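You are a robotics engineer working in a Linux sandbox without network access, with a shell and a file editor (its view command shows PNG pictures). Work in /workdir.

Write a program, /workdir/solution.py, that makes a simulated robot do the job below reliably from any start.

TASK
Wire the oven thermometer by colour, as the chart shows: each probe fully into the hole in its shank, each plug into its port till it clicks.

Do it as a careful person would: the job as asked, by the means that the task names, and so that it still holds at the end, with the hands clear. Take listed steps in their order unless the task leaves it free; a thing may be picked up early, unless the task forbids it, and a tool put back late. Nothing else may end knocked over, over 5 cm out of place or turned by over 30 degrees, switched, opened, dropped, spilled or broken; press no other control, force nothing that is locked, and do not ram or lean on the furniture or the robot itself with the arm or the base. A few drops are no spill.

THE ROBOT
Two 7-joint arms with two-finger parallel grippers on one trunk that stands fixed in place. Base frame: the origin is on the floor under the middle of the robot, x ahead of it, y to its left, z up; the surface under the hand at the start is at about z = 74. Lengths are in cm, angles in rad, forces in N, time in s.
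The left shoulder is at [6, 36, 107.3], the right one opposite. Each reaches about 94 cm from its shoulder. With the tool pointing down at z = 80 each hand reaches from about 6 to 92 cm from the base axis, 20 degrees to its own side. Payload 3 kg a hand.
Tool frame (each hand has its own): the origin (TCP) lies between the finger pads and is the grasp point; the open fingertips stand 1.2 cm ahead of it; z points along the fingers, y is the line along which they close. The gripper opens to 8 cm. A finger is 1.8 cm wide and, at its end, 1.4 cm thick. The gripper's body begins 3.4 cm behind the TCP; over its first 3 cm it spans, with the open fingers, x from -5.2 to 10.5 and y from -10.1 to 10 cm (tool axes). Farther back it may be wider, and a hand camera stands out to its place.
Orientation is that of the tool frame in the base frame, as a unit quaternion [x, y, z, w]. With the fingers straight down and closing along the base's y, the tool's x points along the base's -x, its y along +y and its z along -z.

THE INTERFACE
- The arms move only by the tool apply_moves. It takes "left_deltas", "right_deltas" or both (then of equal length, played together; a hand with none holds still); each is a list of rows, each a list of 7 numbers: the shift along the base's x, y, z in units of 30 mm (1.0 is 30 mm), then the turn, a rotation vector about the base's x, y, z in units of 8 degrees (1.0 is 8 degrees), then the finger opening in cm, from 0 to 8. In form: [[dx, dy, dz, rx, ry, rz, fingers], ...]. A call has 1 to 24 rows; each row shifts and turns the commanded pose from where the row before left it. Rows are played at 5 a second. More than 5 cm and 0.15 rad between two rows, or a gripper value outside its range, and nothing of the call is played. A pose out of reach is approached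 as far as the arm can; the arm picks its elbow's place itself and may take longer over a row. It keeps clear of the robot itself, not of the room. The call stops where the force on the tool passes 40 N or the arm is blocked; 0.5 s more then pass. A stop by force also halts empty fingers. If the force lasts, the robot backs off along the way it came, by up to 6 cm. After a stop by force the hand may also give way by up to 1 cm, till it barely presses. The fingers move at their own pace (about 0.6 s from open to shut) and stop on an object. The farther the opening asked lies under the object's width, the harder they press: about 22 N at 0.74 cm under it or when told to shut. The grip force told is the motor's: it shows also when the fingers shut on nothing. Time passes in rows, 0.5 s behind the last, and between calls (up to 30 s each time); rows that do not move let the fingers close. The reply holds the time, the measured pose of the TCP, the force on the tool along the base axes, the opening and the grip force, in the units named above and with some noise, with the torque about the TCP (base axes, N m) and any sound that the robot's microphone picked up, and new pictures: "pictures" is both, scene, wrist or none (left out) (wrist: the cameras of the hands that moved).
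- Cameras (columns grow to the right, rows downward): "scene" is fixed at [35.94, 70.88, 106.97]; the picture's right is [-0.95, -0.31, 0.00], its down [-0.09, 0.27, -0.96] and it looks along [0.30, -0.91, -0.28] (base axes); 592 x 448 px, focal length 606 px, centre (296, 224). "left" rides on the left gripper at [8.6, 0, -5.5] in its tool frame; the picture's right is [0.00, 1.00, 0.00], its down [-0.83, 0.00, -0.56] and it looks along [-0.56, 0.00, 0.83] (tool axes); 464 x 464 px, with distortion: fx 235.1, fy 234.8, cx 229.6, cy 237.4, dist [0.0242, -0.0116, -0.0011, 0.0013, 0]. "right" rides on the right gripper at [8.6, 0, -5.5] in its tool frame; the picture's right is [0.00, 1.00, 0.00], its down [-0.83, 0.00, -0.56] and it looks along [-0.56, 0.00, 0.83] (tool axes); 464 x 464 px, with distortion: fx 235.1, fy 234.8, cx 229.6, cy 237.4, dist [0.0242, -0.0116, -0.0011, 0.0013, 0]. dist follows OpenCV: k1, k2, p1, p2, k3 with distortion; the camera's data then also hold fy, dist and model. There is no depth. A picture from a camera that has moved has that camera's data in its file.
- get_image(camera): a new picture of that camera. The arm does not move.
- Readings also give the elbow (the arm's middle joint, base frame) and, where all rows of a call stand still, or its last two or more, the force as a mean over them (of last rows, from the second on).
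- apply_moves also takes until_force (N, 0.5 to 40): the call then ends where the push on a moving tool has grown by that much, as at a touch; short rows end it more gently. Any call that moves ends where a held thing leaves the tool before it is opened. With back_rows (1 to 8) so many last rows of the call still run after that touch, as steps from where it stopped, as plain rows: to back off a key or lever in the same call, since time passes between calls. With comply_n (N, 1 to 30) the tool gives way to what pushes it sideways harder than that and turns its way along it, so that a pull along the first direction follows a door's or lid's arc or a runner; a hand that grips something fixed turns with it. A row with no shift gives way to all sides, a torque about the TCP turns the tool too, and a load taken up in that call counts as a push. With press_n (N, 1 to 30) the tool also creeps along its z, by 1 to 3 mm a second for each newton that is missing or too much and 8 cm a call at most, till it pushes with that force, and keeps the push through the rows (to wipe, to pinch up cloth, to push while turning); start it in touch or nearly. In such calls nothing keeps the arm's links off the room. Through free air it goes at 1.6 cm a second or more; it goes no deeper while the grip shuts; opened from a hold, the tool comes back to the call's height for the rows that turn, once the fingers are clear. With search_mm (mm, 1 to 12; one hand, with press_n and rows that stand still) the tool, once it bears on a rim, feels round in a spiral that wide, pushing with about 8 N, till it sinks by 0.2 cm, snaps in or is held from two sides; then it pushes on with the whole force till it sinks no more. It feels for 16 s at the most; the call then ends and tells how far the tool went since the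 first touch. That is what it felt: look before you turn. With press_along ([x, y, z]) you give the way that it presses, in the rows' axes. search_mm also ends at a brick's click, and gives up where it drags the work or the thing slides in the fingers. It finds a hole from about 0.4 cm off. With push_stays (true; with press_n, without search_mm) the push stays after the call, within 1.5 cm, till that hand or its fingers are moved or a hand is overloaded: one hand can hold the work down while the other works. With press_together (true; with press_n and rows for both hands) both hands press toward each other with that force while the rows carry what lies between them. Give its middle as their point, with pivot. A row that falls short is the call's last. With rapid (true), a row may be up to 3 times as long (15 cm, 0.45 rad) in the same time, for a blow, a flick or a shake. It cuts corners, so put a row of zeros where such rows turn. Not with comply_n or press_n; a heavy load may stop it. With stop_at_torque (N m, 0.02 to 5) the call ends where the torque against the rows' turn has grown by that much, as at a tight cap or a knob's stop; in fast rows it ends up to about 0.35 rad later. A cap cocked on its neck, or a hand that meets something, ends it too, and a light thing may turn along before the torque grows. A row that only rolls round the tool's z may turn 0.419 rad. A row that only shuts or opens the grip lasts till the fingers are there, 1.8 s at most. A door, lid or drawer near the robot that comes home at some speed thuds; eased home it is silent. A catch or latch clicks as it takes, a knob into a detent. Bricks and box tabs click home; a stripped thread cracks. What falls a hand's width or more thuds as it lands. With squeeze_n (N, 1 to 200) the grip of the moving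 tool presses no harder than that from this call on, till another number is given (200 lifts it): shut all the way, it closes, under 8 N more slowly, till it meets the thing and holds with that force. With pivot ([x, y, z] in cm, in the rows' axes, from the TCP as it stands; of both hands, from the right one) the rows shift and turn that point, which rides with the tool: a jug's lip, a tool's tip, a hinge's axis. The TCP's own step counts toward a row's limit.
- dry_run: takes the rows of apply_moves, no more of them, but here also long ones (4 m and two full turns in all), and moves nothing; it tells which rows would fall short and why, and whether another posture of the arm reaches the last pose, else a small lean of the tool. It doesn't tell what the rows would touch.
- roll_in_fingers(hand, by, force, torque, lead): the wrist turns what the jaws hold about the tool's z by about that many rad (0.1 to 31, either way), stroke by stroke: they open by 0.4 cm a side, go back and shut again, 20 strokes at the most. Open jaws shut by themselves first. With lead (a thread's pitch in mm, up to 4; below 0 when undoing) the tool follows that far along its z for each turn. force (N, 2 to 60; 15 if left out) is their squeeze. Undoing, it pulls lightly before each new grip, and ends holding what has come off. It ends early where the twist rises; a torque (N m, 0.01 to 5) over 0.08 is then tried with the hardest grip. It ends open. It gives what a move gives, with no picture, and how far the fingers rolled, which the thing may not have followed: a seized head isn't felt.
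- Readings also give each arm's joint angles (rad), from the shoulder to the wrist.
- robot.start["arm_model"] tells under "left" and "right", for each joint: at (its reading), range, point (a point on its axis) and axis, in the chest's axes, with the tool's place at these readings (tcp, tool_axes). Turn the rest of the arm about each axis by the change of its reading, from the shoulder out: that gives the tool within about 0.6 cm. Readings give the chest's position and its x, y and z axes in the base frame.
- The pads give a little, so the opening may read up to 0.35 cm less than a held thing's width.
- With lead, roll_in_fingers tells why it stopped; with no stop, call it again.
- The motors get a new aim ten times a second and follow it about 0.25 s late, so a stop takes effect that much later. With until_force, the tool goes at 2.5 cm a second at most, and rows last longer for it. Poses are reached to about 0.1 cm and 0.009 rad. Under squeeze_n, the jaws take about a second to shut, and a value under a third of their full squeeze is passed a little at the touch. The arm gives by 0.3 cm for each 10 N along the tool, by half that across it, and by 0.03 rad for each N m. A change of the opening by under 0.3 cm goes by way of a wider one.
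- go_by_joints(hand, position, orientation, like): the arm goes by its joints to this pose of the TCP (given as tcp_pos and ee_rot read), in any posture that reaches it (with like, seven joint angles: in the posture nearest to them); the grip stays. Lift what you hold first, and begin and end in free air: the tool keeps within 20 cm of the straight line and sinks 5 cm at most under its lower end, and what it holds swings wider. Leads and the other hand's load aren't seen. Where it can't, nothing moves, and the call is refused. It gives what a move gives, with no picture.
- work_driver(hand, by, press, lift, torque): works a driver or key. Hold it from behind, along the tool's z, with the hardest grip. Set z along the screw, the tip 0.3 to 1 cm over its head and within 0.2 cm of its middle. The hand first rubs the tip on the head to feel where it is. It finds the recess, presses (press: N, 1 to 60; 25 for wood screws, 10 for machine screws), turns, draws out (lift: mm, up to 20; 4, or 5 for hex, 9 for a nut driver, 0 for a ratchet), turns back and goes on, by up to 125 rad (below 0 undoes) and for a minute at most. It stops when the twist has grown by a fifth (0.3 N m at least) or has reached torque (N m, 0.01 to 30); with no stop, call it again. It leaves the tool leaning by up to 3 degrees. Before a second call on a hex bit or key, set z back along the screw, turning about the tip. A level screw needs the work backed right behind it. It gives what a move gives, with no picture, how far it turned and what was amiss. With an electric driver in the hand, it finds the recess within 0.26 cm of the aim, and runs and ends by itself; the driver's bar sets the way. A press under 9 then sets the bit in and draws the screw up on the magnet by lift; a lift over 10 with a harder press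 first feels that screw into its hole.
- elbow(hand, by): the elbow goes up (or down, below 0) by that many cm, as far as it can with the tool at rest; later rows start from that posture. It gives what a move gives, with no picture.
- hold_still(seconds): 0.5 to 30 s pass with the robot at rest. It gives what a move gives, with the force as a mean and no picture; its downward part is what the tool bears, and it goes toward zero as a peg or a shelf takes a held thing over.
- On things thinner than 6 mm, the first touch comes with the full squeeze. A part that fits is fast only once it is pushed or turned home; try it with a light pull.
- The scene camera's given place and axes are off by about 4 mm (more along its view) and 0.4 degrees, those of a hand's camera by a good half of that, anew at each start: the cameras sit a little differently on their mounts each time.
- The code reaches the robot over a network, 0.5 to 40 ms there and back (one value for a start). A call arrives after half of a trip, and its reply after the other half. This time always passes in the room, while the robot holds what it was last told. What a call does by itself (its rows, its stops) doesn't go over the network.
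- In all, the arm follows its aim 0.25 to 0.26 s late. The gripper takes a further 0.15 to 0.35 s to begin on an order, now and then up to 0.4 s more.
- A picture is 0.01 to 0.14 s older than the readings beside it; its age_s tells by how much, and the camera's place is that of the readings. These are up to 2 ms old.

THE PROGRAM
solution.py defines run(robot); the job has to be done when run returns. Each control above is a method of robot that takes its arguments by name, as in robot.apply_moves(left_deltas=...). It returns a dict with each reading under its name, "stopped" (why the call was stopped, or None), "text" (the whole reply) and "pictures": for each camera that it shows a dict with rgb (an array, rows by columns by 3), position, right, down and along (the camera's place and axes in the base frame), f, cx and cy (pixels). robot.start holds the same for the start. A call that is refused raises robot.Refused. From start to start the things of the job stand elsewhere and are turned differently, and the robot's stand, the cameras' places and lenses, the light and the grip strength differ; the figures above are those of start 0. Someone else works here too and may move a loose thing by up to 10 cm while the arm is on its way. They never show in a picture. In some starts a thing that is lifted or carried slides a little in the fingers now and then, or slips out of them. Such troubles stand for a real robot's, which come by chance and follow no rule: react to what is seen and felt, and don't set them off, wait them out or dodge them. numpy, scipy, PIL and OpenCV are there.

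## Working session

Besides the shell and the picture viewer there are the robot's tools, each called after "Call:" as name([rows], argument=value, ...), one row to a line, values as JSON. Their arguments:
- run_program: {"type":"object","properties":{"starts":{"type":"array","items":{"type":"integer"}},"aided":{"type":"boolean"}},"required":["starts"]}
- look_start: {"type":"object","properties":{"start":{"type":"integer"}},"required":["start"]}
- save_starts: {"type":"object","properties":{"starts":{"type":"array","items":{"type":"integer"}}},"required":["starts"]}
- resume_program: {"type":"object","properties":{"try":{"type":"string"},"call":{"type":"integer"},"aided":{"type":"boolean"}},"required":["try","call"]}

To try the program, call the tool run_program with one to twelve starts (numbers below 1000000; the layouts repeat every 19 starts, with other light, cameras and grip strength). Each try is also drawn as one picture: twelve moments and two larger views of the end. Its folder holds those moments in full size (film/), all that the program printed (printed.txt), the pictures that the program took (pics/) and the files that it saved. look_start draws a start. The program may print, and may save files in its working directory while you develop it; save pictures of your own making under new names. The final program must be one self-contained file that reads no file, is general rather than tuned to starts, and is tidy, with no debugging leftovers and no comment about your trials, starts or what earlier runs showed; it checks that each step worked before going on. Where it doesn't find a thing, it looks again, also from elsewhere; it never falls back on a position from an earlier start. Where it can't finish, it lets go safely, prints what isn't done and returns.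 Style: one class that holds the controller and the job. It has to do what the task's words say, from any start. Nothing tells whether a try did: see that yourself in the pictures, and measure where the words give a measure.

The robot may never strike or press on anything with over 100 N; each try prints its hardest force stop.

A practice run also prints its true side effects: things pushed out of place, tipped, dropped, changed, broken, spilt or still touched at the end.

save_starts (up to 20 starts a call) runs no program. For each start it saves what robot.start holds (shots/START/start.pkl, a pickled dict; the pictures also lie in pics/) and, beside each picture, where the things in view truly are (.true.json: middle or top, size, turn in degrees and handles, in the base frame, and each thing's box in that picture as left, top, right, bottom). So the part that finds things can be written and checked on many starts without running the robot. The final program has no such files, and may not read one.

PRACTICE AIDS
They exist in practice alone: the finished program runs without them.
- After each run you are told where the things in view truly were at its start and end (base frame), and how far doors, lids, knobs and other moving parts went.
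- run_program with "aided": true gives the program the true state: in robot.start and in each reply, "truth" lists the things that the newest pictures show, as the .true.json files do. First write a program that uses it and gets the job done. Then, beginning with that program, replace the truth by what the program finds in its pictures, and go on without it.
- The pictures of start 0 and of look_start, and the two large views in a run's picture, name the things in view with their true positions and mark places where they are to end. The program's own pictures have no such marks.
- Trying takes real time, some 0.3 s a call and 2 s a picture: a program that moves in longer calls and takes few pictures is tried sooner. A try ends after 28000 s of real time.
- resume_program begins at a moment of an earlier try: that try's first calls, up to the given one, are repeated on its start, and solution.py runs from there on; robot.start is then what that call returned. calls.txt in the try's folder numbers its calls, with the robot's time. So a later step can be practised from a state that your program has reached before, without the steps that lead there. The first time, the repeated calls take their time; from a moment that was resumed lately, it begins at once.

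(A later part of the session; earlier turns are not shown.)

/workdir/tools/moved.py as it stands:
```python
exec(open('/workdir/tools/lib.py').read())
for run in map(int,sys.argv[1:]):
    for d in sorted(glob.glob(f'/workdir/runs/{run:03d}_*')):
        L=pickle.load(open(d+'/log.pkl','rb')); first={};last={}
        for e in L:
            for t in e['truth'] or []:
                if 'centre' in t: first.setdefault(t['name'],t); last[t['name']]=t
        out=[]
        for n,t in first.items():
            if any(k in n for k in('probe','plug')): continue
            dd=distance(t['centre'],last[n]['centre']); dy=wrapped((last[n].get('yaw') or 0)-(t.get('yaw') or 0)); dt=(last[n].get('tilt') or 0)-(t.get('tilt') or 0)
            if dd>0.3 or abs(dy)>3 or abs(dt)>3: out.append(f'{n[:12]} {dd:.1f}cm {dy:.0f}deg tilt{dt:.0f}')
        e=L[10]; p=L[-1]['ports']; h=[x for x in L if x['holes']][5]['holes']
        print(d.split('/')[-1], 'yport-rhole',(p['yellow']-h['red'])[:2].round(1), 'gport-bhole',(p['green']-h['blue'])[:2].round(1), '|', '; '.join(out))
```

Call:
run_program(starts=[51,70,38,39,24,25,29,34,35,36,37,41], aided=true)

```text
start 51: the program ran to its end; ended at 629 s after 350 calls; force stops 0; side effects: none; picture: runs/024_start51/film.png
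truly, at the start (base frame, cm): red probe lead middle [81.5, 22.8, 74.2]; red plug middle [71.1, 33.0, 74.6], turned 52.0 degrees; red probe middle [69.8, 28.9, 74.6], turned 51.0 degrees; yellow probe lead middle [70.3, 14.8, 76.0]; yellow plug middle [57.2, 20.1, 74.6], turned 73.0 degrees; yellow probe middle [57.6, 15.8, 74.6], turned 73.0 degrees; green probe lead middle [76.5, -17.4, 74.2]; green plug middle [63.8, -9.9, 74.6], turned 70.0 degrees; green probe middle [63.9, -14.2, 74.6], turned 70.0 degrees; blue probe lead middle [63.9, -33.8, 74.2]; blue plug middle [52.9, -23.9, 74.6], turned 55.0 degrees; blue probe middle [52.0, -28.1, 74.6], turned 55.0 degrees; blue-tied lamb shank middle [79.3, -9.1, 77.2], turned 0.0 degrees; oven thermometer middle [64.5, 3.1, 75.6], turned -88.0 degrees; green-tied lamb shank middle [79.3, -2.3, 77.2], turned 0.0 degrees; red-tied lamb shank middle [79.3, 11.3, 77.2], turned 0.0 degrees
truly, at the end (base frame, cm): red probe lead middle [73.2, 6.9, 81.5]; red plug middle [66.1, 7.8, 78.3], turned -153.0 degrees; red probe middle [76.1, 11.2, 80.6], turned 44.0 degrees; yellow probe lead middle [74.6, 4.5, 79.3]; yellow plug middle [66.2, 4.7, 78.3], turned -147.0 degrees; yellow probe middle [76.2, 4.4, 80.6], turned 112.0 degrees; green probe lead middle [73.6, -5.1, 80.3]; green plug middle [66.3, 1.6, 78.3], turned 155.0 degrees; green probe middle [76.1, -2.4, 80.6], turned 94.0 degrees; blue probe lead middle [73.8, -5.2, 81.7]; blue plug middle [66.4, -1.5, 78.3], turned -28.0 degrees; blue probe middle [76.2, -9.2, 80.6], turned 133.0 degrees; red tomato half middle [63.5, 45.3, 75.7], turned 90.0 degrees; yellow tomato half middle [70.1, 45.3, 75.7], turned 90.0 degrees; green tea towel middle [48.8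, -54.1, 76.0], its own corners [[49.5, -39.9, 74.1], [41.2, -53.8, 74.1], [58.3, -62.8, 74.1], [52.0, -46.0, 74.3]], 23% lying open; slate board middle [73.5, 48.7, 74.3], turned -90.0 degrees
Done: all four probes and plugs are in.

start 70: the program ran to its end; ended at 865 s after 465 calls; force stops 0; side effects: raw shank green tipped; picture: runs/024_start70/film.png
truly, at the start (base frame, cm): red probe lead middle [81.5, 22.8, 74.2]; red plug middle [71.0, 33.1, 74.6], turned 52.0 degrees; red probe middle [69.7, 29.0, 74.6], turned 51.0 degrees; yellow probe lead middle [70.3, 14.9, 76.0]; yellow plug middle [57.2, 20.1, 74.6], turned 73.0 degrees; yellow probe middle [57.6, 15.8, 74.6], turned 73.0 degrees; green probe lead middle [76.5, -17.3, 74.2]; green plug middle [63.8, -9.9, 74.6], turned 70.0 degrees; green probe middle [63.9, -14.2, 74.6], turned 70.0 degrees; blue probe lead middle [63.9, -33.7, 74.2]; blue plug middle [52.9, -23.9, 74.6], turned 55.0 degrees; blue probe middle [52.0, -28.1, 74.6], turned 55.0 degrees; oven thermometer middle [64.5, 3.2, 75.6], turned -88.0 degrees; red-tied lamb shank middle [79.3, 11.3, 77.2], turned 0.0 degrees; yellow-tied lamb shank middle [79.3, 4.5, 77.2], turned 0.0 degrees; blue-tied lamb shank middle [79.3, -9.1, 77.2], turned 0.0 degrees
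truly, at the end (base frame, cm): red probe lead middle [78.0, 8.8, 80.5]; red plug middle [66.2, 7.7, 78.3], turned -151.0 degrees; red probe middle [76.2, 11.3, 80.6], turned 47.0 degrees; yellow probe lead middle [77.1, 6.6, 83.5]; yellow plug middle [66.4, 4.6, 78.3], turned -56.0 degrees; yellow probe middle [76.1, 4.4, 80.6], turned 112.0 degrees; green probe lead middle [65.9, -3.4, 79.2]; green plug middle [66.6, 1.5, 78.3], turned -105.0 degrees; green probe middle [75.6, -5.5, 79.7], turned 55.0 degrees; blue probe lead middle [73.3, -6.8, 82.1]; blue plug middle [66.7, -1.6, 78.3], turned 60.0 degrees; blue probe middle [76.1, -9.2, 80.9], turned 136.0 degrees; red tomato half middle [63.5, 45.3, 75.7], turned 90.0 degrees; yellow tomato half middle [63.5, 52.1, 75.7], turned 90.0 degrees; yellow tomato half middle [70.1, 45.3, 75.7], turned 90.0 degrees; green tea towel middle [48.8, -54.1, 76.0], its own corners [[49.5, -39.9, 74.1], [41.2, -53.7, 74.1], [58.4, -62.7, 74.1], [52.0, -46.0, 74.3]], 23% lying open
Not done: the green probe snapped home, but was not seen standing at the end.

start 38: the program ran to its end; ended at 574 s after 315 calls; force stops 0; side effects: none; picture: runs/024_start38/film.png
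truly, at the start (base frame, cm): red probe lead middle [61.5, 17.1, 74.2]; red plug middle [48.8, 21.0, 74.6], turned 59.0 degrees; red probe middle [48.1, 16.7, 74.6], turned 59.0 degrees; yellow probe lead middle [62.1, 10.3, 74.2]; yellow plug middle [48.6, 10.1, 74.6], turned 79.0 degrees; yellow probe middle [49.4, 5.9, 74.6], turned 79.0 degrees; green probe lead middle [68.5, -29.6, 74.2]; green plug middle [56.8, -20.8, 74.6], turned 60.0 degrees; green probe middle [56.2, -25.0, 74.6], turned 60.0 degrees; blue probe lead middle [59.6, -25.8, 74.5]; blue plug middle [45.6, -29.5, 74.6], turned 111.0 degrees; blue probe middle [48.5, -32.7, 74.6], turned 110.0 degrees; red-tied lamb shank middle [75.0, 5.1, 77.2], turned -4.0 degrees; red tomato half middle [58.5, 40.3, 75.7], turned 90.0 degrees; yellow tomato half middle [65.1, 40.3, 75.7], turned 90.0 degrees; blue-tied lamb shank middle [73.5, -15.2, 77.2], turned -4.0 degrees
truly, at the end (base frame, cm): red probe lead middle [66.7, 4.8, 79.1]; red plug middle [60.2, -1.0, 78.3], turned -153.0 degrees; red probe middle [71.9, 5.3, 80.6], turned 46.0 degrees; yellow probe lead middle [66.3, 1.5, 79.7]; yellow plug middle [60.1, -4.1, 78.3], turned -63.0 degrees; yellow probe middle [71.3, -1.6, 80.6], turned 107.0 degrees; green probe lead middle [70.1, -12.5, 81.7]; green plug middle [59.9, -7.1, 78.3], turned 62.0 degrees; green probe middle [70.9, -8.4, 80.6], turned 91.0 degrees; blue probe lead middle [66.8, -16.5, 79.4]; blue plug middle [59.7, -10.3, 78.3], turned -28.0 degrees; blue probe middle [70.3, -15.0, 80.6], turned 136.0 degrees; yellow tomato half middle [65.1, 40.3, 75.7], turned 90.0 degrees; green tea towel middle [43.8, -59.1, 76.0], its own corners [[44.5, -44.9, 74.1], [36.2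, -58.7, 74.1], [53.4, -67.7, 74.1], [47.0, -51.0, 74.3]], 23% lying open; goat cheese round middle [71.8, 40.3, 75.7], turned -120.0 degrees; slate board middle [68.5, 43.7, 74.3], turned -90.0 degrees
Done: all four probes and plugs are in.

start 39: the program ran to its end; ended at 540 s after 297 calls; force stops 0; side effects: none; picture: runs/024_start39/film.png
truly, at the start (base frame, cm): red probe lead middle [75.6, 33.9, 74.2]; red plug middle [61.8, 39.2, 74.6], turned 77.0 degrees; red probe middle [62.5, 34.9, 74.6], turned 77.0 degrees; yellow probe lead middle [78.1, 24.6, 74.2]; yellow plug middle [64.7, 29.6, 74.6], turned 67.0 degrees; yellow probe middle [64.7, 25.3, 74.6], turned 67.0 degrees; green probe lead middle [62.6, 2.4, 75.5]; green plug middle [51.7, -6.2, 74.6], turned 129.0 degrees; green probe middle [55.4, -8.3, 74.6], turned 129.0 degrees; blue probe lead middle [76.3, -16.8, 74.2]; blue plug middle [62.0, -20.3, 74.6], turned 111.0 degrees; blue probe middle [64.9, -23.5, 74.6], turned 111.0 degrees; red tomato half middle [63.5, 50.3, 75.7], turned 90.0 degrees; yellow tomato half middle [70.1, 50.3, 75.7], turned 90.0 degrees; red-tied lamb shank middle [79.0, 16.8, 77.2], turned -1.0 degrees; oven thermometer middle [62.7, 7.5, 75.6], turned -84.0 degrees
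truly, at the end (base frame, cm): red probe lead middle [73.7, 18.9, 80.1]; red plug middle [63.4, 12.3, 78.3], turned -152.0 degrees; red probe middle [75.8, 16.8, 80.6], turned 46.0 degrees; yellow probe lead middle [73.1, 11.3, 81.0]; yellow plug middle [63.8, 9.1, 78.6], turned -132.0 degrees; yellow probe middle [75.7, 9.9, 80.6], turned 110.0 degrees; green probe lead middle [67.3, 8.5, 80.9]; green plug middle [64.2, 6.1, 78.3], turned 152.0 degrees; green probe middle [75.7, 3.2, 80.6], turned 94.0 degrees; blue probe lead middle [75.0, -2.7, 81.0]; blue plug middle [64.6, 3.0, 78.3], turned 61.0 degrees; blue probe middle [75.5, -3.6, 80.6], turned 135.0 degrees; red tomato half middle [63.5, 50.3, 75.7], turned 90.0 degrees; yellow tomato half middle [63.5, 57.1, 75.7], turned 90.0 degrees; yellow tomato half middle [70.1, 50.3, 75.7], turned 90.0 degrees; green tea towel middle [48.8, -49.1, 76.0], its own corners [[49.5, -34.9, 74.1], [41.2, -48.8, 74.1], [58.3, -57.8, 74.1], [52.0, -41.0, 74.3]], 23% lying open
Done: all four probes and plugs are in.

start 24: the program ran to its end; ended at 566 s after 321 calls; force stops 0; side effects: none; picture: runs/024_start24/film.png
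truly, at the start (base frame, cm): red probe lead middle [69.0, 34.5, 74.2]; red plug middle [54.4, 32.4, 74.6], turned 122.0 degrees; red probe middle [57.8, 29.8, 74.6], turned 122.0 degrees; yellow probe lead middle [61.5, 19.3, 74.2]; yellow plug middle [48.8, 24.4, 74.6], turned 59.0 degrees; yellow probe middle [48.1, 20.2, 74.6], turned 59.0 degrees; green probe lead middle [64.7, -19.2, 74.3]; green plug middle [50.2, -16.1, 74.6], turned 89.0 degrees; green probe middle [51.8, -20.2, 74.6], turned 89.0 degrees; blue probe lead middle [63.6, -20.9, 74.3]; blue plug middle [50.6, -27.0, 74.6], turned 109.0 degrees; blue probe middle [53.5, -29.6, 74.6], turned 123.0 degrees; blue-tied lamb shank middle [69.7, -8.4, 77.2], turned 1.0 degrees; oven thermometer middle [54.4, -0.5, 75.6], turned -86.0 degrees; red-tied lamb shank middle [69.4, 12.0, 77.2], turned 1.0 degrees; green-tied lamb shank middle [69.6, -1.6, 77.2], turned 1.0 degrees
truly, at the end (base frame, cm): red probe lead middle [66.2, 10.9, 82.4]; red plug middle [55.8, 4.3, 78.3], turned -62.0 degrees; red probe middle [66.2, 11.8, 80.6], turned 46.0 degrees; yellow probe lead middle [63.3, 5.7, 82.9]; yellow plug middle [56.0, 1.2, 78.3], turned -126.0 degrees; yellow probe middle [66.4, 5.0, 80.6], turned 112.0 degrees; green probe lead middle [66.1, -8.2, 81.5]; green plug middle [56.2, -1.9, 78.3], turned 55.0 degrees; green probe middle [66.5, -1.6, 80.6], turned 6.0 degrees; blue probe lead middle [66.7, -10.6, 80.1]; blue plug middle [56.4, -5.0, 78.3], turned 62.0 degrees; blue probe middle [66.7, -8.5, 80.6], turned 135.0 degrees; red tomato half middle [53.5, 45.3, 75.7], turned 90.0 degrees; yellow tomato half middle [60.1, 45.3, 75.7], turned 90.0 degrees; goat cheese round middle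 [66.8, 45.3, 75.7], turned -120.0 degrees; yellow tomato half middle [53.5, 52.1, 75.7], turned 90.0 degrees
Done: all four probes and plugs are in.

start 25: the program ran to its end; ended at 547 s after 309 calls; force stops 0; side effects: none; picture: runs/024_start25/film.png
truly, at the start (base frame, cm): red probe lead middle [67.9, 28.3, 74.2]; red plug middle [53.2, 26.0, 74.6], turned 120.0 degrees; red probe middle [56.6, 23.2, 74.6], turned 120.0 degrees; yellow probe lead middle [64.3, 9.2, 74.2]; yellow plug middle [51.6, 9.8, 74.6], turned 68.0 degrees; yellow probe middle [51.6, 5.5, 74.6], turned 68.0 degrees; green probe lead middle [65.2, -27.9, 74.4]; green plug middle [51.9, -22.7, 74.6], turned 71.0 degrees; green probe middle [52.1, -27.0, 74.6], turned 71.0 degrees; blue probe lead middle [75.2, -29.3, 74.2]; blue plug middle [61.1, -27.4, 74.6], turned 122.0 degrees; blue probe middle [64.6, -30.0, 74.6], turned 122.0 degrees; red tomato half middle [63.5, 40.3, 75.7], turned 90.0 degrees; blue-tied lamb shank middle [79.4, -15.5, 77.2], turned -2.0 degrees; oven thermometer middle [63.1, -4.3, 75.6], turned -91.0 degrees; yellow tomato half middle [70.1, 40.3, 75.7], turned 90.0 degrees
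truly, at the end (base frame, cm): red probe lead middle [73.2, 2.5, 81.5]; red plug middle [65.1, 0.2, 78.3], turned -63.0 degrees; red probe middle [76.8, 4.9, 80.6], turned 45.0 degrees; yellow probe lead middle [73.7, 2.9, 81.8]; yellow plug middle [65.0, -2.9, 78.3], turned 27.0 degrees; yellow probe middle [76.7, -1.9, 80.6], turned 109.0 degrees; green probe lead middle [74.3, -11.9, 80.0]; green plug middle [64.9, -6.0, 78.3], turned 61.0 degrees; green probe middle [76.3, -8.7, 80.6], turned -2.0 degrees; blue probe lead middle [72.2, -16.2, 80.6]; blue plug middle [64.8, -9.1, 78.3], turned 152.0 degrees; blue probe middle [76.1, -15.3, 80.6], turned 133.0 degrees; red tomato half middle [63.5, 40.3, 75.7], turned 90.0 degrees; green tea towel middle [48.8, -59.1, 76.0], its own corners [[49.5, -44.9, 74.1], [41.2, -58.7, 74.1], [58.4, -67.7, 74.1], [52.0, -51.0, 74.3]], 23% lying open; yellow tomato half middle [70.1, 40.3, 75.7], turned 90.0 degrees; yellow tomato half middle [63.5, 47.1, 75.7], turned 90.0 degrees
Done: all four probes and plugs are in.

start 29: the program ran to its end; ended at 547 s after 306 calls; force stops 0; side effects: none; picture: runs/024_start29/film.png
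truly, at the start (base frame, cm): red probe lead middle [60.3, 32.9, 74.2]; red plug middle [47.5, 40.3, 74.6], turned 67.0 degrees; red probe middle [47.4, 35.9, 74.6], turned 67.0 degrees; yellow probe lead middle [59.3, 24.3, 74.3]; yellow plug middle [46.0, 24.2, 74.6], turned 89.0 degrees; yellow probe middle [47.6, 20.2, 74.6], turned 89.0 degrees; green probe lead middle [62.7, -5.2, 74.2]; green plug middle [48.0, -5.8, 74.6], turned 116.0 degrees; green probe middle [51.2, -8.7, 74.6], turned 116.0 degrees; blue probe lead middle [63.0, -13.2, 74.2]; blue plug middle [48.3, -14.2, 74.6], turned 101.0 degrees; blue probe middle [50.6, -17.8, 74.6], turned 101.0 degrees; red-tied lamb shank middle [75.3, 20.8, 77.2], turned -5.0 degrees; yellow-tied lamb shank middle [74.7, 14.0, 77.2], turned -5.0 degrees; oven thermometer middle [58.2, 11.0, 75.6], turned -90.0 degrees; blue-tied lamb shank middle [73.4, 0.5, 77.2], turned -5.0 degrees
truly, at the end (base frame, cm): red probe lead middle [68.7, 21.7, 79.3]; red plug middle [59.9, 15.7, 78.3], turned -62.0 degrees; red probe middle [72.2, 21.0, 80.6], turned 43.0 degrees; yellow probe lead middle [70.1, 18.9, 80.9]; yellow plug middle [59.9, 12.6, 78.3], turned 28.0 degrees; yellow probe middle [71.5, 14.2, 80.6], turned 100.0 degrees; green probe lead middle [68.3, 2.9, 83.9]; green plug middle [59.9, 9.5, 78.3], turned 62.0 degrees; green probe middle [70.9, 7.5, 80.6], turned 90.0 degrees; blue probe lead middle [69.1, -0.3, 80.1]; blue plug middle [59.9, 6.4, 78.3], turned -25.0 degrees; blue probe middle [70.5, 0.6, 80.6], turned 135.0 degrees; goat cheese round middle [71.8, 55.3, 75.7], turned -120.0 degrees; green tea towel middle [43.8, -44.1, 76.0], its own corners [[44.5, -29.9, 74.1], [36.2,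 -43.7, 74.1], [53.4, -52.7, 74.1], [47.0, -36.0, 74.3]], 23% lying open; slate board middle [68.5, 58.7, 74.3], turned -90.0 degrees; serving tray middle [70.5, -42.5, 75.2], turned -90.0 degrees
Not done: the blue probe snapped home, but was not seen standing at the end.

start 34: the program ran to its end; ended at 544 s after 308 calls; force stops 0; side effects: none; picture: runs/024_start34/film.png
truly, at the start (base frame, cm): red probe lead middle [58.1, 36.6, 74.2]; red plug middle [45.8, 44.7, 74.6], turned 64.0 degrees; red probe middle [45.5, 40.4, 74.6], turned 64.0 degrees; yellow probe lead middle [52.4, 15.7, 75.4]; yellow plug middle [40.8, 23.8, 74.6], turned 63.0 degrees; yellow probe middle [40.3, 19.5, 74.6], turned 63.0 degrees; green probe lead middle [53.7, -15.3, 74.3]; green plug middle [41.9, -6.4, 74.6], turned 62.0 degrees; green probe middle [41.4, -10.7, 74.6], turned 62.0 degrees; blue probe lead middle [54.8, -12.6, 74.3]; blue plug middle [41.3, -18.7, 74.6], turned 122.0 degrees; blue probe middle [44.9, -21.2, 74.6], turned 118.0 degrees; red tomato half middle [53.5, 55.3, 75.7], turned 90.0 degrees; yellow tomato half middle [60.1, 55.3, 75.7], turned 90.0 degrees; red-tied lamb shank middle [70.0, 22.0, 77.2], turned 0.0 degrees; goat cheese round middle [66.8, 55.3, 75.7], turned -120.0 degrees
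truly, at the end (base frame, cm): red probe lead middle [64.6, 23.3, 80.0]; red plug middle [56.5, 15.0, 78.3], turned -66.0 degrees; red probe middle [66.9, 21.9, 80.6], turned 42.0 degrees; yellow probe lead middle [65.2, 14.5, 79.9]; yellow plug middle [56.1, 11.9, 78.3], turned -64.0 degrees; yellow probe middle [66.9, 15.1, 80.6], turned 110.0 degrees; green probe lead middle [64.4, 7.8, 80.8]; green plug middle [55.7, 8.8, 78.3], turned 62.0 degrees; green probe middle [66.9, 8.3, 80.6], turned 95.0 degrees; blue probe lead middle [62.3, 1.4, 79.3]; blue plug middle [55.2, 5.8, 78.3], turned 62.0 degrees; blue probe middle [66.9, 1.5, 80.6], turned 135.0 degrees; red tomato half middle [53.5, 55.3, 75.7], turned 90.0 degrees; yellow tomato half middle [60.1, 55.3, 75.7], turned 90.0 degrees; goat cheese round middle [66.8, 55.3, 75.7], turned -120.0 degrees; yellow tomato half middle [53.5, 62.1, 75.7], turned 90.0 degrees
Done: all four probes and plugs are in.

start 35: the program ran to its end; ended at 765 s after 424 calls; force stops 0; side effects: none; picture: runs/024_start35/film.png
truly, at the start (base frame, cm): red probe lead middle [80.2, 36.5, 74.2]; red plug middle [66.5, 30.9, 74.6], turned 120.0 degrees; red probe middle [69.9, 28.3, 74.6], turned 118.0 degrees; yellow probe lead middle [63.0, 23.0, 74.2]; yellow plug middle [48.6, 20.1, 74.6], turned 109.0 degrees; yellow probe middle [51.4, 16.8, 74.6], turned 109.0 degrees; green probe lead middle [69.0, -23.5, 74.3]; green plug middle [58.6, -13.0, 74.6], turned 52.0 degrees; green probe middle [57.4, -17.1, 74.6], turned 52.0 degrees; blue probe lead middle [73.5, -25.4, 74.3]; blue plug middle [59.2, -28.7, 74.6], turned 111.0 degrees; blue probe middle [62.0, -31.9, 74.6], turned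 110.0 degrees; red-tied lamb shank middle [75.5, 10.0, 77.2], turned -3.0 degrees; yellow-tied lamb shank middle [75.1, 3.2, 77.2], turned -3.0 degrees; blue-tied lamb shank middle [74.4, -10.4, 77.2], turned -3.0 degrees; oven thermometer middle [58.5, 0.8, 75.6], turned -88.0 degrees
truly, at the end (base frame, cm): red probe lead middle [70.4, 11.2, 80.1]; red plug middle [60.2, 5.4, 78.3], turned -1.0 degrees; red probe middle [72.3, 10.1, 80.6], turned 46.0 degrees; yellow probe lead middle [68.7, 7.6, 82.2]; yellow plug middle [60.2, 2.3, 78.3], turned -59.0 degrees; yellow probe middle [71.8, 3.2, 80.6], turned 111.0 degrees; green probe lead middle [66.6, -6.3, 79.5]; green plug middle [60.4, -0.8, 78.3], turned 149.0 degrees; green probe middle [71.6, -3.6, 80.6], turned 92.0 degrees; blue probe lead middle [67.8, -8.9, 79.6]; blue plug middle [60.4, -3.9, 78.3], turned 66.0 degrees; blue probe middle [71.2, -10.3, 80.6], turned 135.0 degrees; red tomato half middle [58.5, 45.3, 75.7], turned 90.0 degrees; yellow tomato half middle [65.1, 45.3, 75.7], turned 90.0 degrees; yellow tomato half middle [58.5, 52.1, 75.7], turned 90.0 degrees; red tomato half middle [65.1, 52.1, 75.7], turned 90.0 degrees
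Done: all four probes and plugs are in.

start 36: the program ran to its end; ended at 644 s after 367 calls; force stops 0; side effects: none; picture: runs/024_start36/film.png
truly, at the start (base frame, cm): red probe lead middle [84.1, 33.5, 74.2]; red plug middle [69.7, 34.7, 74.6], turned 86.0 degrees; red probe middle [71.0, 30.5, 74.6], turned 86.0 degrees; yellow probe lead middle [61.3, 23.9, 74.2]; yellow plug middle [48.7, 28.6, 74.6], turned 57.0 degrees; yellow probe middle [47.9, 24.4, 74.6], turned 56.0 degrees; green probe lead middle [68.3, -11.0, 74.2]; green plug middle [53.9, -8.0, 74.6], turned 86.0 degrees; green probe middle [55.2, -12.1, 74.6], turned 86.0 degrees; blue probe lead middle [60.4, -21.3, 74.2]; blue plug middle [45.8, -18.8, 74.6], turned 87.0 degrees; blue probe middle [47.3, -22.9, 74.6], turned 87.0 degrees; blue-tied lamb shank middle [74.0, -3.4, 77.2], turned -1.0 degrees; oven thermometer middle [57.3, 7.3, 75.6], turned -92.0 degrees; red tomato half middle [58.5, 50.3, 75.7], turned 90.0 degrees; red-tied lamb shank middle [74.2, 17.0, 77.2], turned -1.0 degrees
truly, at the end (base frame, cm): red probe lead middle [68.3, 14.8, 81.0]; red plug middle [59.2, 12.0, 78.3], turned -152.0 degrees; red probe middle [71.0, 16.9, 80.6], turned 46.0 degrees; yellow probe lead middle [66.1, 15.8, 80.0]; yellow plug middle [59.1, 8.9, 78.3], turned 30.0 degrees; yellow probe middle [70.9, 10.2, 80.6], turned 137.0 degrees; green probe lead middle [69.7, -0.8, 82.3]; green plug middle [59.1, 5.8, 78.3], turned -23.0 degrees; green probe middle [71.0, 3.4, 80.6], turned 94.0 degrees; blue probe lead middle [64.8, 0.3, 81.0]; blue plug middle [58.9, 2.7, 78.3], turned -28.0 degrees; blue probe middle [70.9, -3.5, 80.6], turned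 134.0 degrees; red tomato half middle [58.5, 50.3, 75.7], turned 90.0 degrees; yellow tomato half middle [65.1, 50.3, 75.7], turned 90.0 degrees; goat cheese round middle [71.8, 50.3, 75.7], turned -120.0 degrees; slate board middle [68.5, 53.7, 74.3], turned -90.0 degrees
Done: all four probes and plugs are in.

start 37: the program ran to its end; ended at 641 s after 362 calls; force stops 0; side effects: none; picture: runs/024_start37/film.png
truly, at the start (base frame, cm): red probe lead middle [81.2, 33.5, 74.2]; red plug middle [66.5, 31.6, 74.6], turned 105.0 degrees; red probe middle [69.1, 28.1, 74.6], turned 105.0 degrees; yellow probe lead middle [60.0, 16.8, 74.2]; yellow plug middle [45.6, 16.0, 74.6], turned 93.0 degrees; yellow probe middle [47.5, 12.1, 74.6], turned 93.0 degrees; green probe lead middle [59.1, -26.9, 74.3]; green plug middle [49.2, -15.9, 74.6], turned 52.0 degrees; green probe middle [48.1, -20.1, 74.6], turned 55.0 degrees; blue probe lead middle [63.6, -31.8, 74.3]; blue plug middle [49.7, -26.8, 74.6], turned 70.0 degrees; blue probe middle [50.4, -31.0, 74.6], turned 78.0 degrees; blue-tied lamb shank middle [72.8, -10.7, 77.2], turned -1.0 degrees; green-tied lamb shank middle [72.9, -3.9, 77.2], turned -1.0 degrees; oven thermometer middle [56.2, -2.3, 75.6], turned -105.0 degrees; serving tray middle [70.5, -52.5, 75.2], turned -90.0 degrees
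truly, at the end (base frame, cm): red probe lead middle [69.8, 9.1, 80.9]; red plug middle [59.1, 1.7, 78.3], turned -64.0 degrees; red probe middle [68.1, 9.0, 80.6], turned 65.0 degrees; yellow probe lead middle [66.4, 5.5, 80.7]; yellow plug middle [58.3, -1.3, 78.3], turned -62.0 degrees; yellow probe middle [69.8, 3.0, 80.6], turned 111.0 degrees; green probe lead middle [66.7, -8.1, 80.2]; green plug middle [57.4, -4.3, 78.3], turned 93.0 degrees; green probe middle [69.8, -4.0, 80.6], turned 92.0 degrees; blue probe lead middle [65.5, -4.2, 81.8]; blue plug middle [56.6, -7.3, 78.3], turned 61.0 degrees; blue probe middle [69.8, -11.0, 80.6], turned 135.0 degrees; green tea towel middle [43.8, -54.1, 76.0], its own corners [[44.5, -39.9, 74.1], [36.2, -53.7, 74.1], [53.4, -62.7, 74.1], [47.0, -46.0, 74.3]], 23% lying open; yellow tomato half middle [65.1, 45.3, 75.7], turned 90.0 degrees; goat cheese round middle [71.8, 45.3, 75.7], turned -120.0 degrees; red-tied lamb shank middle [70.9, 10.2, 77.2], turned 22.0 degrees
Done: all four probes and plugs are in.

start 41: the program ran to its end; ended at 583 s after 340 calls; force stops 0; side effects: none; picture: runs/024_start41/film.png
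truly, at the start (base frame, cm): red probe lead middle [68.5, 28.4, 74.3]; red plug middle [55.9, 36.1, 74.6], turned 66.0 degrees; red probe middle [55.9, 31.6, 74.6], turned 70.0 degrees; yellow probe lead middle [59.4, 24.1, 74.3]; yellow plug middle [44.9, 21.9, 74.6], turned 105.0 degrees; yellow probe middle [47.5, 18.5, 74.6], turned 106.0 degrees; green probe lead middle [64.2, -4.1, 77.5]; green plug middle [52.1, -10.5, 74.6], turned 126.0 degrees; green probe middle [55.7, -12.8, 74.6], turned 126.0 degrees; blue probe lead middle [58.7, -23.0, 74.2]; blue plug middle [44.4, -26.5, 74.6], turned 111.0 degrees; blue probe middle [47.3, -29.7, 74.6], turned 111.0 degrees; blue-tied lamb shank middle [73.7, -10.5, 77.2], turned -5.0 degrees; red-tied lamb shank middle [75.3, 9.8, 77.2], turned -5.0 degrees; yellow-tied lamb shank middle [74.8, 3.0, 77.2], turned -5.0 degrees; oven thermometer middle [58.1, 1.0, 75.6], turned -85.0 degrees
truly, at the end (base frame, cm): red probe lead middle [64.1, 7.4, 79.6]; red plug middle [59.3, 5.7, 78.6], turned -150.0 degrees; red probe middle [72.2, 9.9, 80.6], turned 44.0 degrees; yellow probe lead middle [67.9, 6.1, 81.4]; yellow plug middle [59.6, 2.7, 78.3], turned 113.0 degrees; yellow probe middle [71.7, 3.2, 80.6], turned -74.0 degrees; green probe lead middle [67.0, -6.9, 81.5]; green plug middle [60.0, -0.4, 78.3], turned 62.0 degrees; green probe middle [71.1, -3.6, 80.6], turned 90.0 degrees; blue probe lead middle [64.5, -5.6, 80.4]; blue plug middle [60.3, -3.5, 78.3], turned 62.0 degrees; blue probe middle [70.5, -10.2, 80.6], turned 136.0 degrees; red tomato half middle [58.5, 45.3, 75.7], turned 90.0 degrees; yellow tomato half middle [65.1, 45.3, 75.7], turned 90.0 degrees; red tomato half middle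 [65.1, 52.1, 75.7], turned 90.0 degrees; goat cheese round middle [71.8, 45.3, 75.7], turned -120.0 degrees
Not done: the red plug is in, but may not be fully home.
```

```bash
cd /workdir; cp -r src /tmp/w/src_024; python3 tools/moved.py 24 | cut -d'|' -f2 | sed 's/yellow tomat[^;]*//' | paste -sd'|' ; for s in 70 37; do python3 tools/brief.py 24 $s 90 | sed 's/W2[0-9/]* fit[-0-9./]* //g; s/ e[0-9]*//g; s/<\[[0-9]* [0-9]*s\] uncover [a-z]* ()> //g'; done;  for s in 39 41; do python3 tools/brief.py 24 $s 90 | grep "[yr]l " | sed 's/ e[0-9]*//g'; done
```

```text
 | blue-tied la 0.4cm 2deg tilt0; | yellow-tied  0.2cm 4deg tilt0; goat cheese  6.8cm 50deg tilt0| oven thermom 0.3cm -3deg tilt0| yellow-tied  0.2cm 4deg tilt0; goat cheese  6.7cm 100deg tilt0| | blue-tied la 0.1cm 5deg tilt0; red-tied lam 2.2cm 23deg tilt0| | oven thermom 0.4cm 1deg tilt0; | | | green-tied l 2.1cm -25deg tilt47; oven thermom 0.4cm 1deg tilt0
== 024_start70
table 73.98
<[29 60s] uncover red ((left yellow))> reloc1.15 L2 49:rr 0.84 reloc1.12 L2 61:rr 0.94 took1.13 C17/-45/5 p+0.5b3.00 sock0.70/0.09 sock0.27/0.97 sock0.70/0.09 aim0.02 met1.30 push(0.06,3.56,2N) 153s] 
90:yr 0.91 took1.15 C17/22/19 p-0.2b3.05 sock0.81/0.07 aim0.05 met0.03 C17/22/0 p+2.9b3.01 sock0.80/0.01 aim0.02 met1.29 push(0.14,3.62,1N) 226s] 
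depth 138:br 0.53 reloc1.15 L2 150:br 0.81 took1.13 C17/45/5 p+1.2b3.00 sock0.41/0.11 sock0.63/0.02 aim0.05 met0.10 C17/45/0 p+1.2b3.03 sock0.32/0.72 sock0.68/0.04 aim0.08 met1.38 push(0.09,3.35,2N) <[184 327s] short right ([75.52 -9.82 82.02] 44.69 46.52) ([75.55 -9.81 82.93] 44.61 46.44)> push(0.11,3.59,18N) 335s] 
196:gr 0.75 CROWD reloc0.26 L2 208:gr 0.95 took1.17 C17/5/19 p-0.1b2.98 sock0.76/0.06 aim0.08 met1.38 push(0.04,3.54,1N) 405s] 
238:yl 0.94 took1.15 C11/-62/5 p+1.5b1.92 sock1.00/0.10 aim0.02 met0.10 sear(0.06,1.37,1N) 452s] 
262:rl 0.93 took1.13 C11/-62/5 p-0.1b1.97 sock1.00/0.13 aim0.03 met0.38 push(0.07,1.43,1N) 493s] 
depth 294:gl 0.70 CROWD relocFAIL1.57 303:gl 0.74 CROWD relocFAIL2.15 <[307 543s] CAUGHT> depth 317:gl 0.70 CROWD reloc1.15 L2 <[329 581s] MOVED green-tied lamb shank [-0.6 -2.1 -0.2]> 329:gl 0.95 took1.16 C11/62/5 p-3.5b1.86 sock1.00/0.40 aim0.04 met-0.01 sear(0.42,0.07,9N) C13/62/0 p-3.5b1.87 sock1.00/0.45 aim0.01 met0.03 sear(0.21,0.12,9N) C11/62/0 p-3.5b1.77 sock1.00/0.02 aim0.08 met0.01 sear(0.02,0.06,7N) 709s] FAILED  False False
386:gl 0.97 CROWD reloc1.18 L2 398:gl 0.95 took1.20 C11/62/5 p-3.3b1.94 sock1.00/0.06 aim0.06 met0.02 sear(0.20,1.40,1N) 774s] 
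425:bl 0.80 took1.15 C11/62/5 p+0.8b1.74 sock1.00/0.40 aim0.02 met0.23 sear(0.03,1.34,1N) 815s] 
<[447 819s] review ((green probe) (yellow plug))> <[450 827s] review ((green probe))> <[453 834s] review ((green probe))> <[456 841s] review ((green probe))> <[459 849s] review ((green probe))> <[462 858s] review ((green probe))> sock0.37/0.50 <[465 865s]nd cpu 34.75>
== 024_start37
table 74.01
33:rr 0.86 reloc1.11 L2 45:rr 0.97 took1.14 C17/-45/5 p+0.5b2.97 sock0.83/0.07 aim0.09 met0.11 C17/-45/0 p+1.1b2.94 sock0.82/0.04 aim0.10 met1.30 push(0.11,3.55,2N) 146s] 
87:yr 0.91 reloc1.17 L2 99:yr 0.96 took1.15 C17/21/19 p-1.0b3.09 sock0.92/0.01 aim0.09 met0.12 C17/21/0 p+1.3b3.02 sock0.92/0.01 aim0.09 met1.24 push(0.21,3.60,1N) 238s] 
depth 149:br 0.68 reloc1.14 L2 161:br 0.76 took1.20 C17/45/5 p+1.1b2.79 sock0.91/0.06 aim0.13 met1.33 push(0.19,3.56,2N) 326s] 
188:gr 0.95 CROWD reloc1.14 L2 200:gr 0.96 took1.17 C17/4/19 p-0.0b2.99 sock0.90/0.03 aim0.11 met1.23 push(0.09,3.65,2N) 399s] 
231:yl 0.97 took1.16 C11/-62/5 p-0.1b1.92 sock1.00/0.02 aim0.07 met0.45 push(0.06,1.38,0N) 453s] 
258:rl 0.96 took1.18 C11/-62/5 <[267 475s] MOVED red-tied lamb shank [-2.   0.4  0. ]> p+1.1b1.90 sock1.00/0.14 aim0.06 met0.41 push(0.05,1.36,1N) 495s] 
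288:gl 0.93 reloc1.11 L2 300:gl 0.97 took1.30 C11/62/5 p+3.2b2.05 sock1.00/0.07 aim0.01 met0.17 sear(0.02,1.07,-0N) push(0.01,1.44,0N) 569s] 
325:bl 0.76 reloc1.26 L2 337:bl 0.80 took1.17 C11/62/5 p+1.4b1.80 sock1.00/0.02 aim0.06 met0.13 sear(0.07,1.39,-0N) 633s] 
<[361 637s] review ()> <[362 641s]nd cpu 23.80>
173:yl 0.99 took1.25 C11/-62/5 W26/115/6 fit0.58/0.46/-2.25 p-0.1b1.97 sock0.78/0.03 aim0.07 met0.15 sear(0.36,1.23,0N) push(0.37,1.26,2N) push(0.38,1.28,2N) 366s] 
205:rl 0.90 reloc1.13 L2 217:rl 0.98 took1.17 C11/-62/5 W26/115/6 fit0.57/0.63/-0.42 p+0.2b1.98 sock1.00/0.43 aim0.09 met0.06 sear(0.28,1.38,2N) 437s] 
216:yl 0.99 took1.16 C11/-62/5 W26/115/6 fit0.56/0.54/4.79 p+3.0b1.94 sock1.00/0.06 aim0.02 met0.56 <[233 405s] short left ([59.29  3.52 78.25] -61.98 47.55) ([59.3   3.51 79.15] -62.06 48.00> push(0.06,1.40,14N) 413s] 
245:rl 0.79 took1.18 C11/-62/5 W26/115/6 fit0.56/0.63/-2.97 p-1.3b1.92 sock0.88/0.08 aim0.01 met0.54 push(0.07,1.22,1N) push(0.09,1.22,2N) push(0.12,1.19,4N) 461s] FAILED g True False
```

```bash
cd /workdir && ls && wc -l src/*.py
```

```text
__pycache__
pics
runs
shots
solution.py
src
start0
tools
view
   80 src/a_head.py
  354 src/b_vision.py
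   57 src/c_calib.py
 1005 src/d_job.py
 1496 total
```

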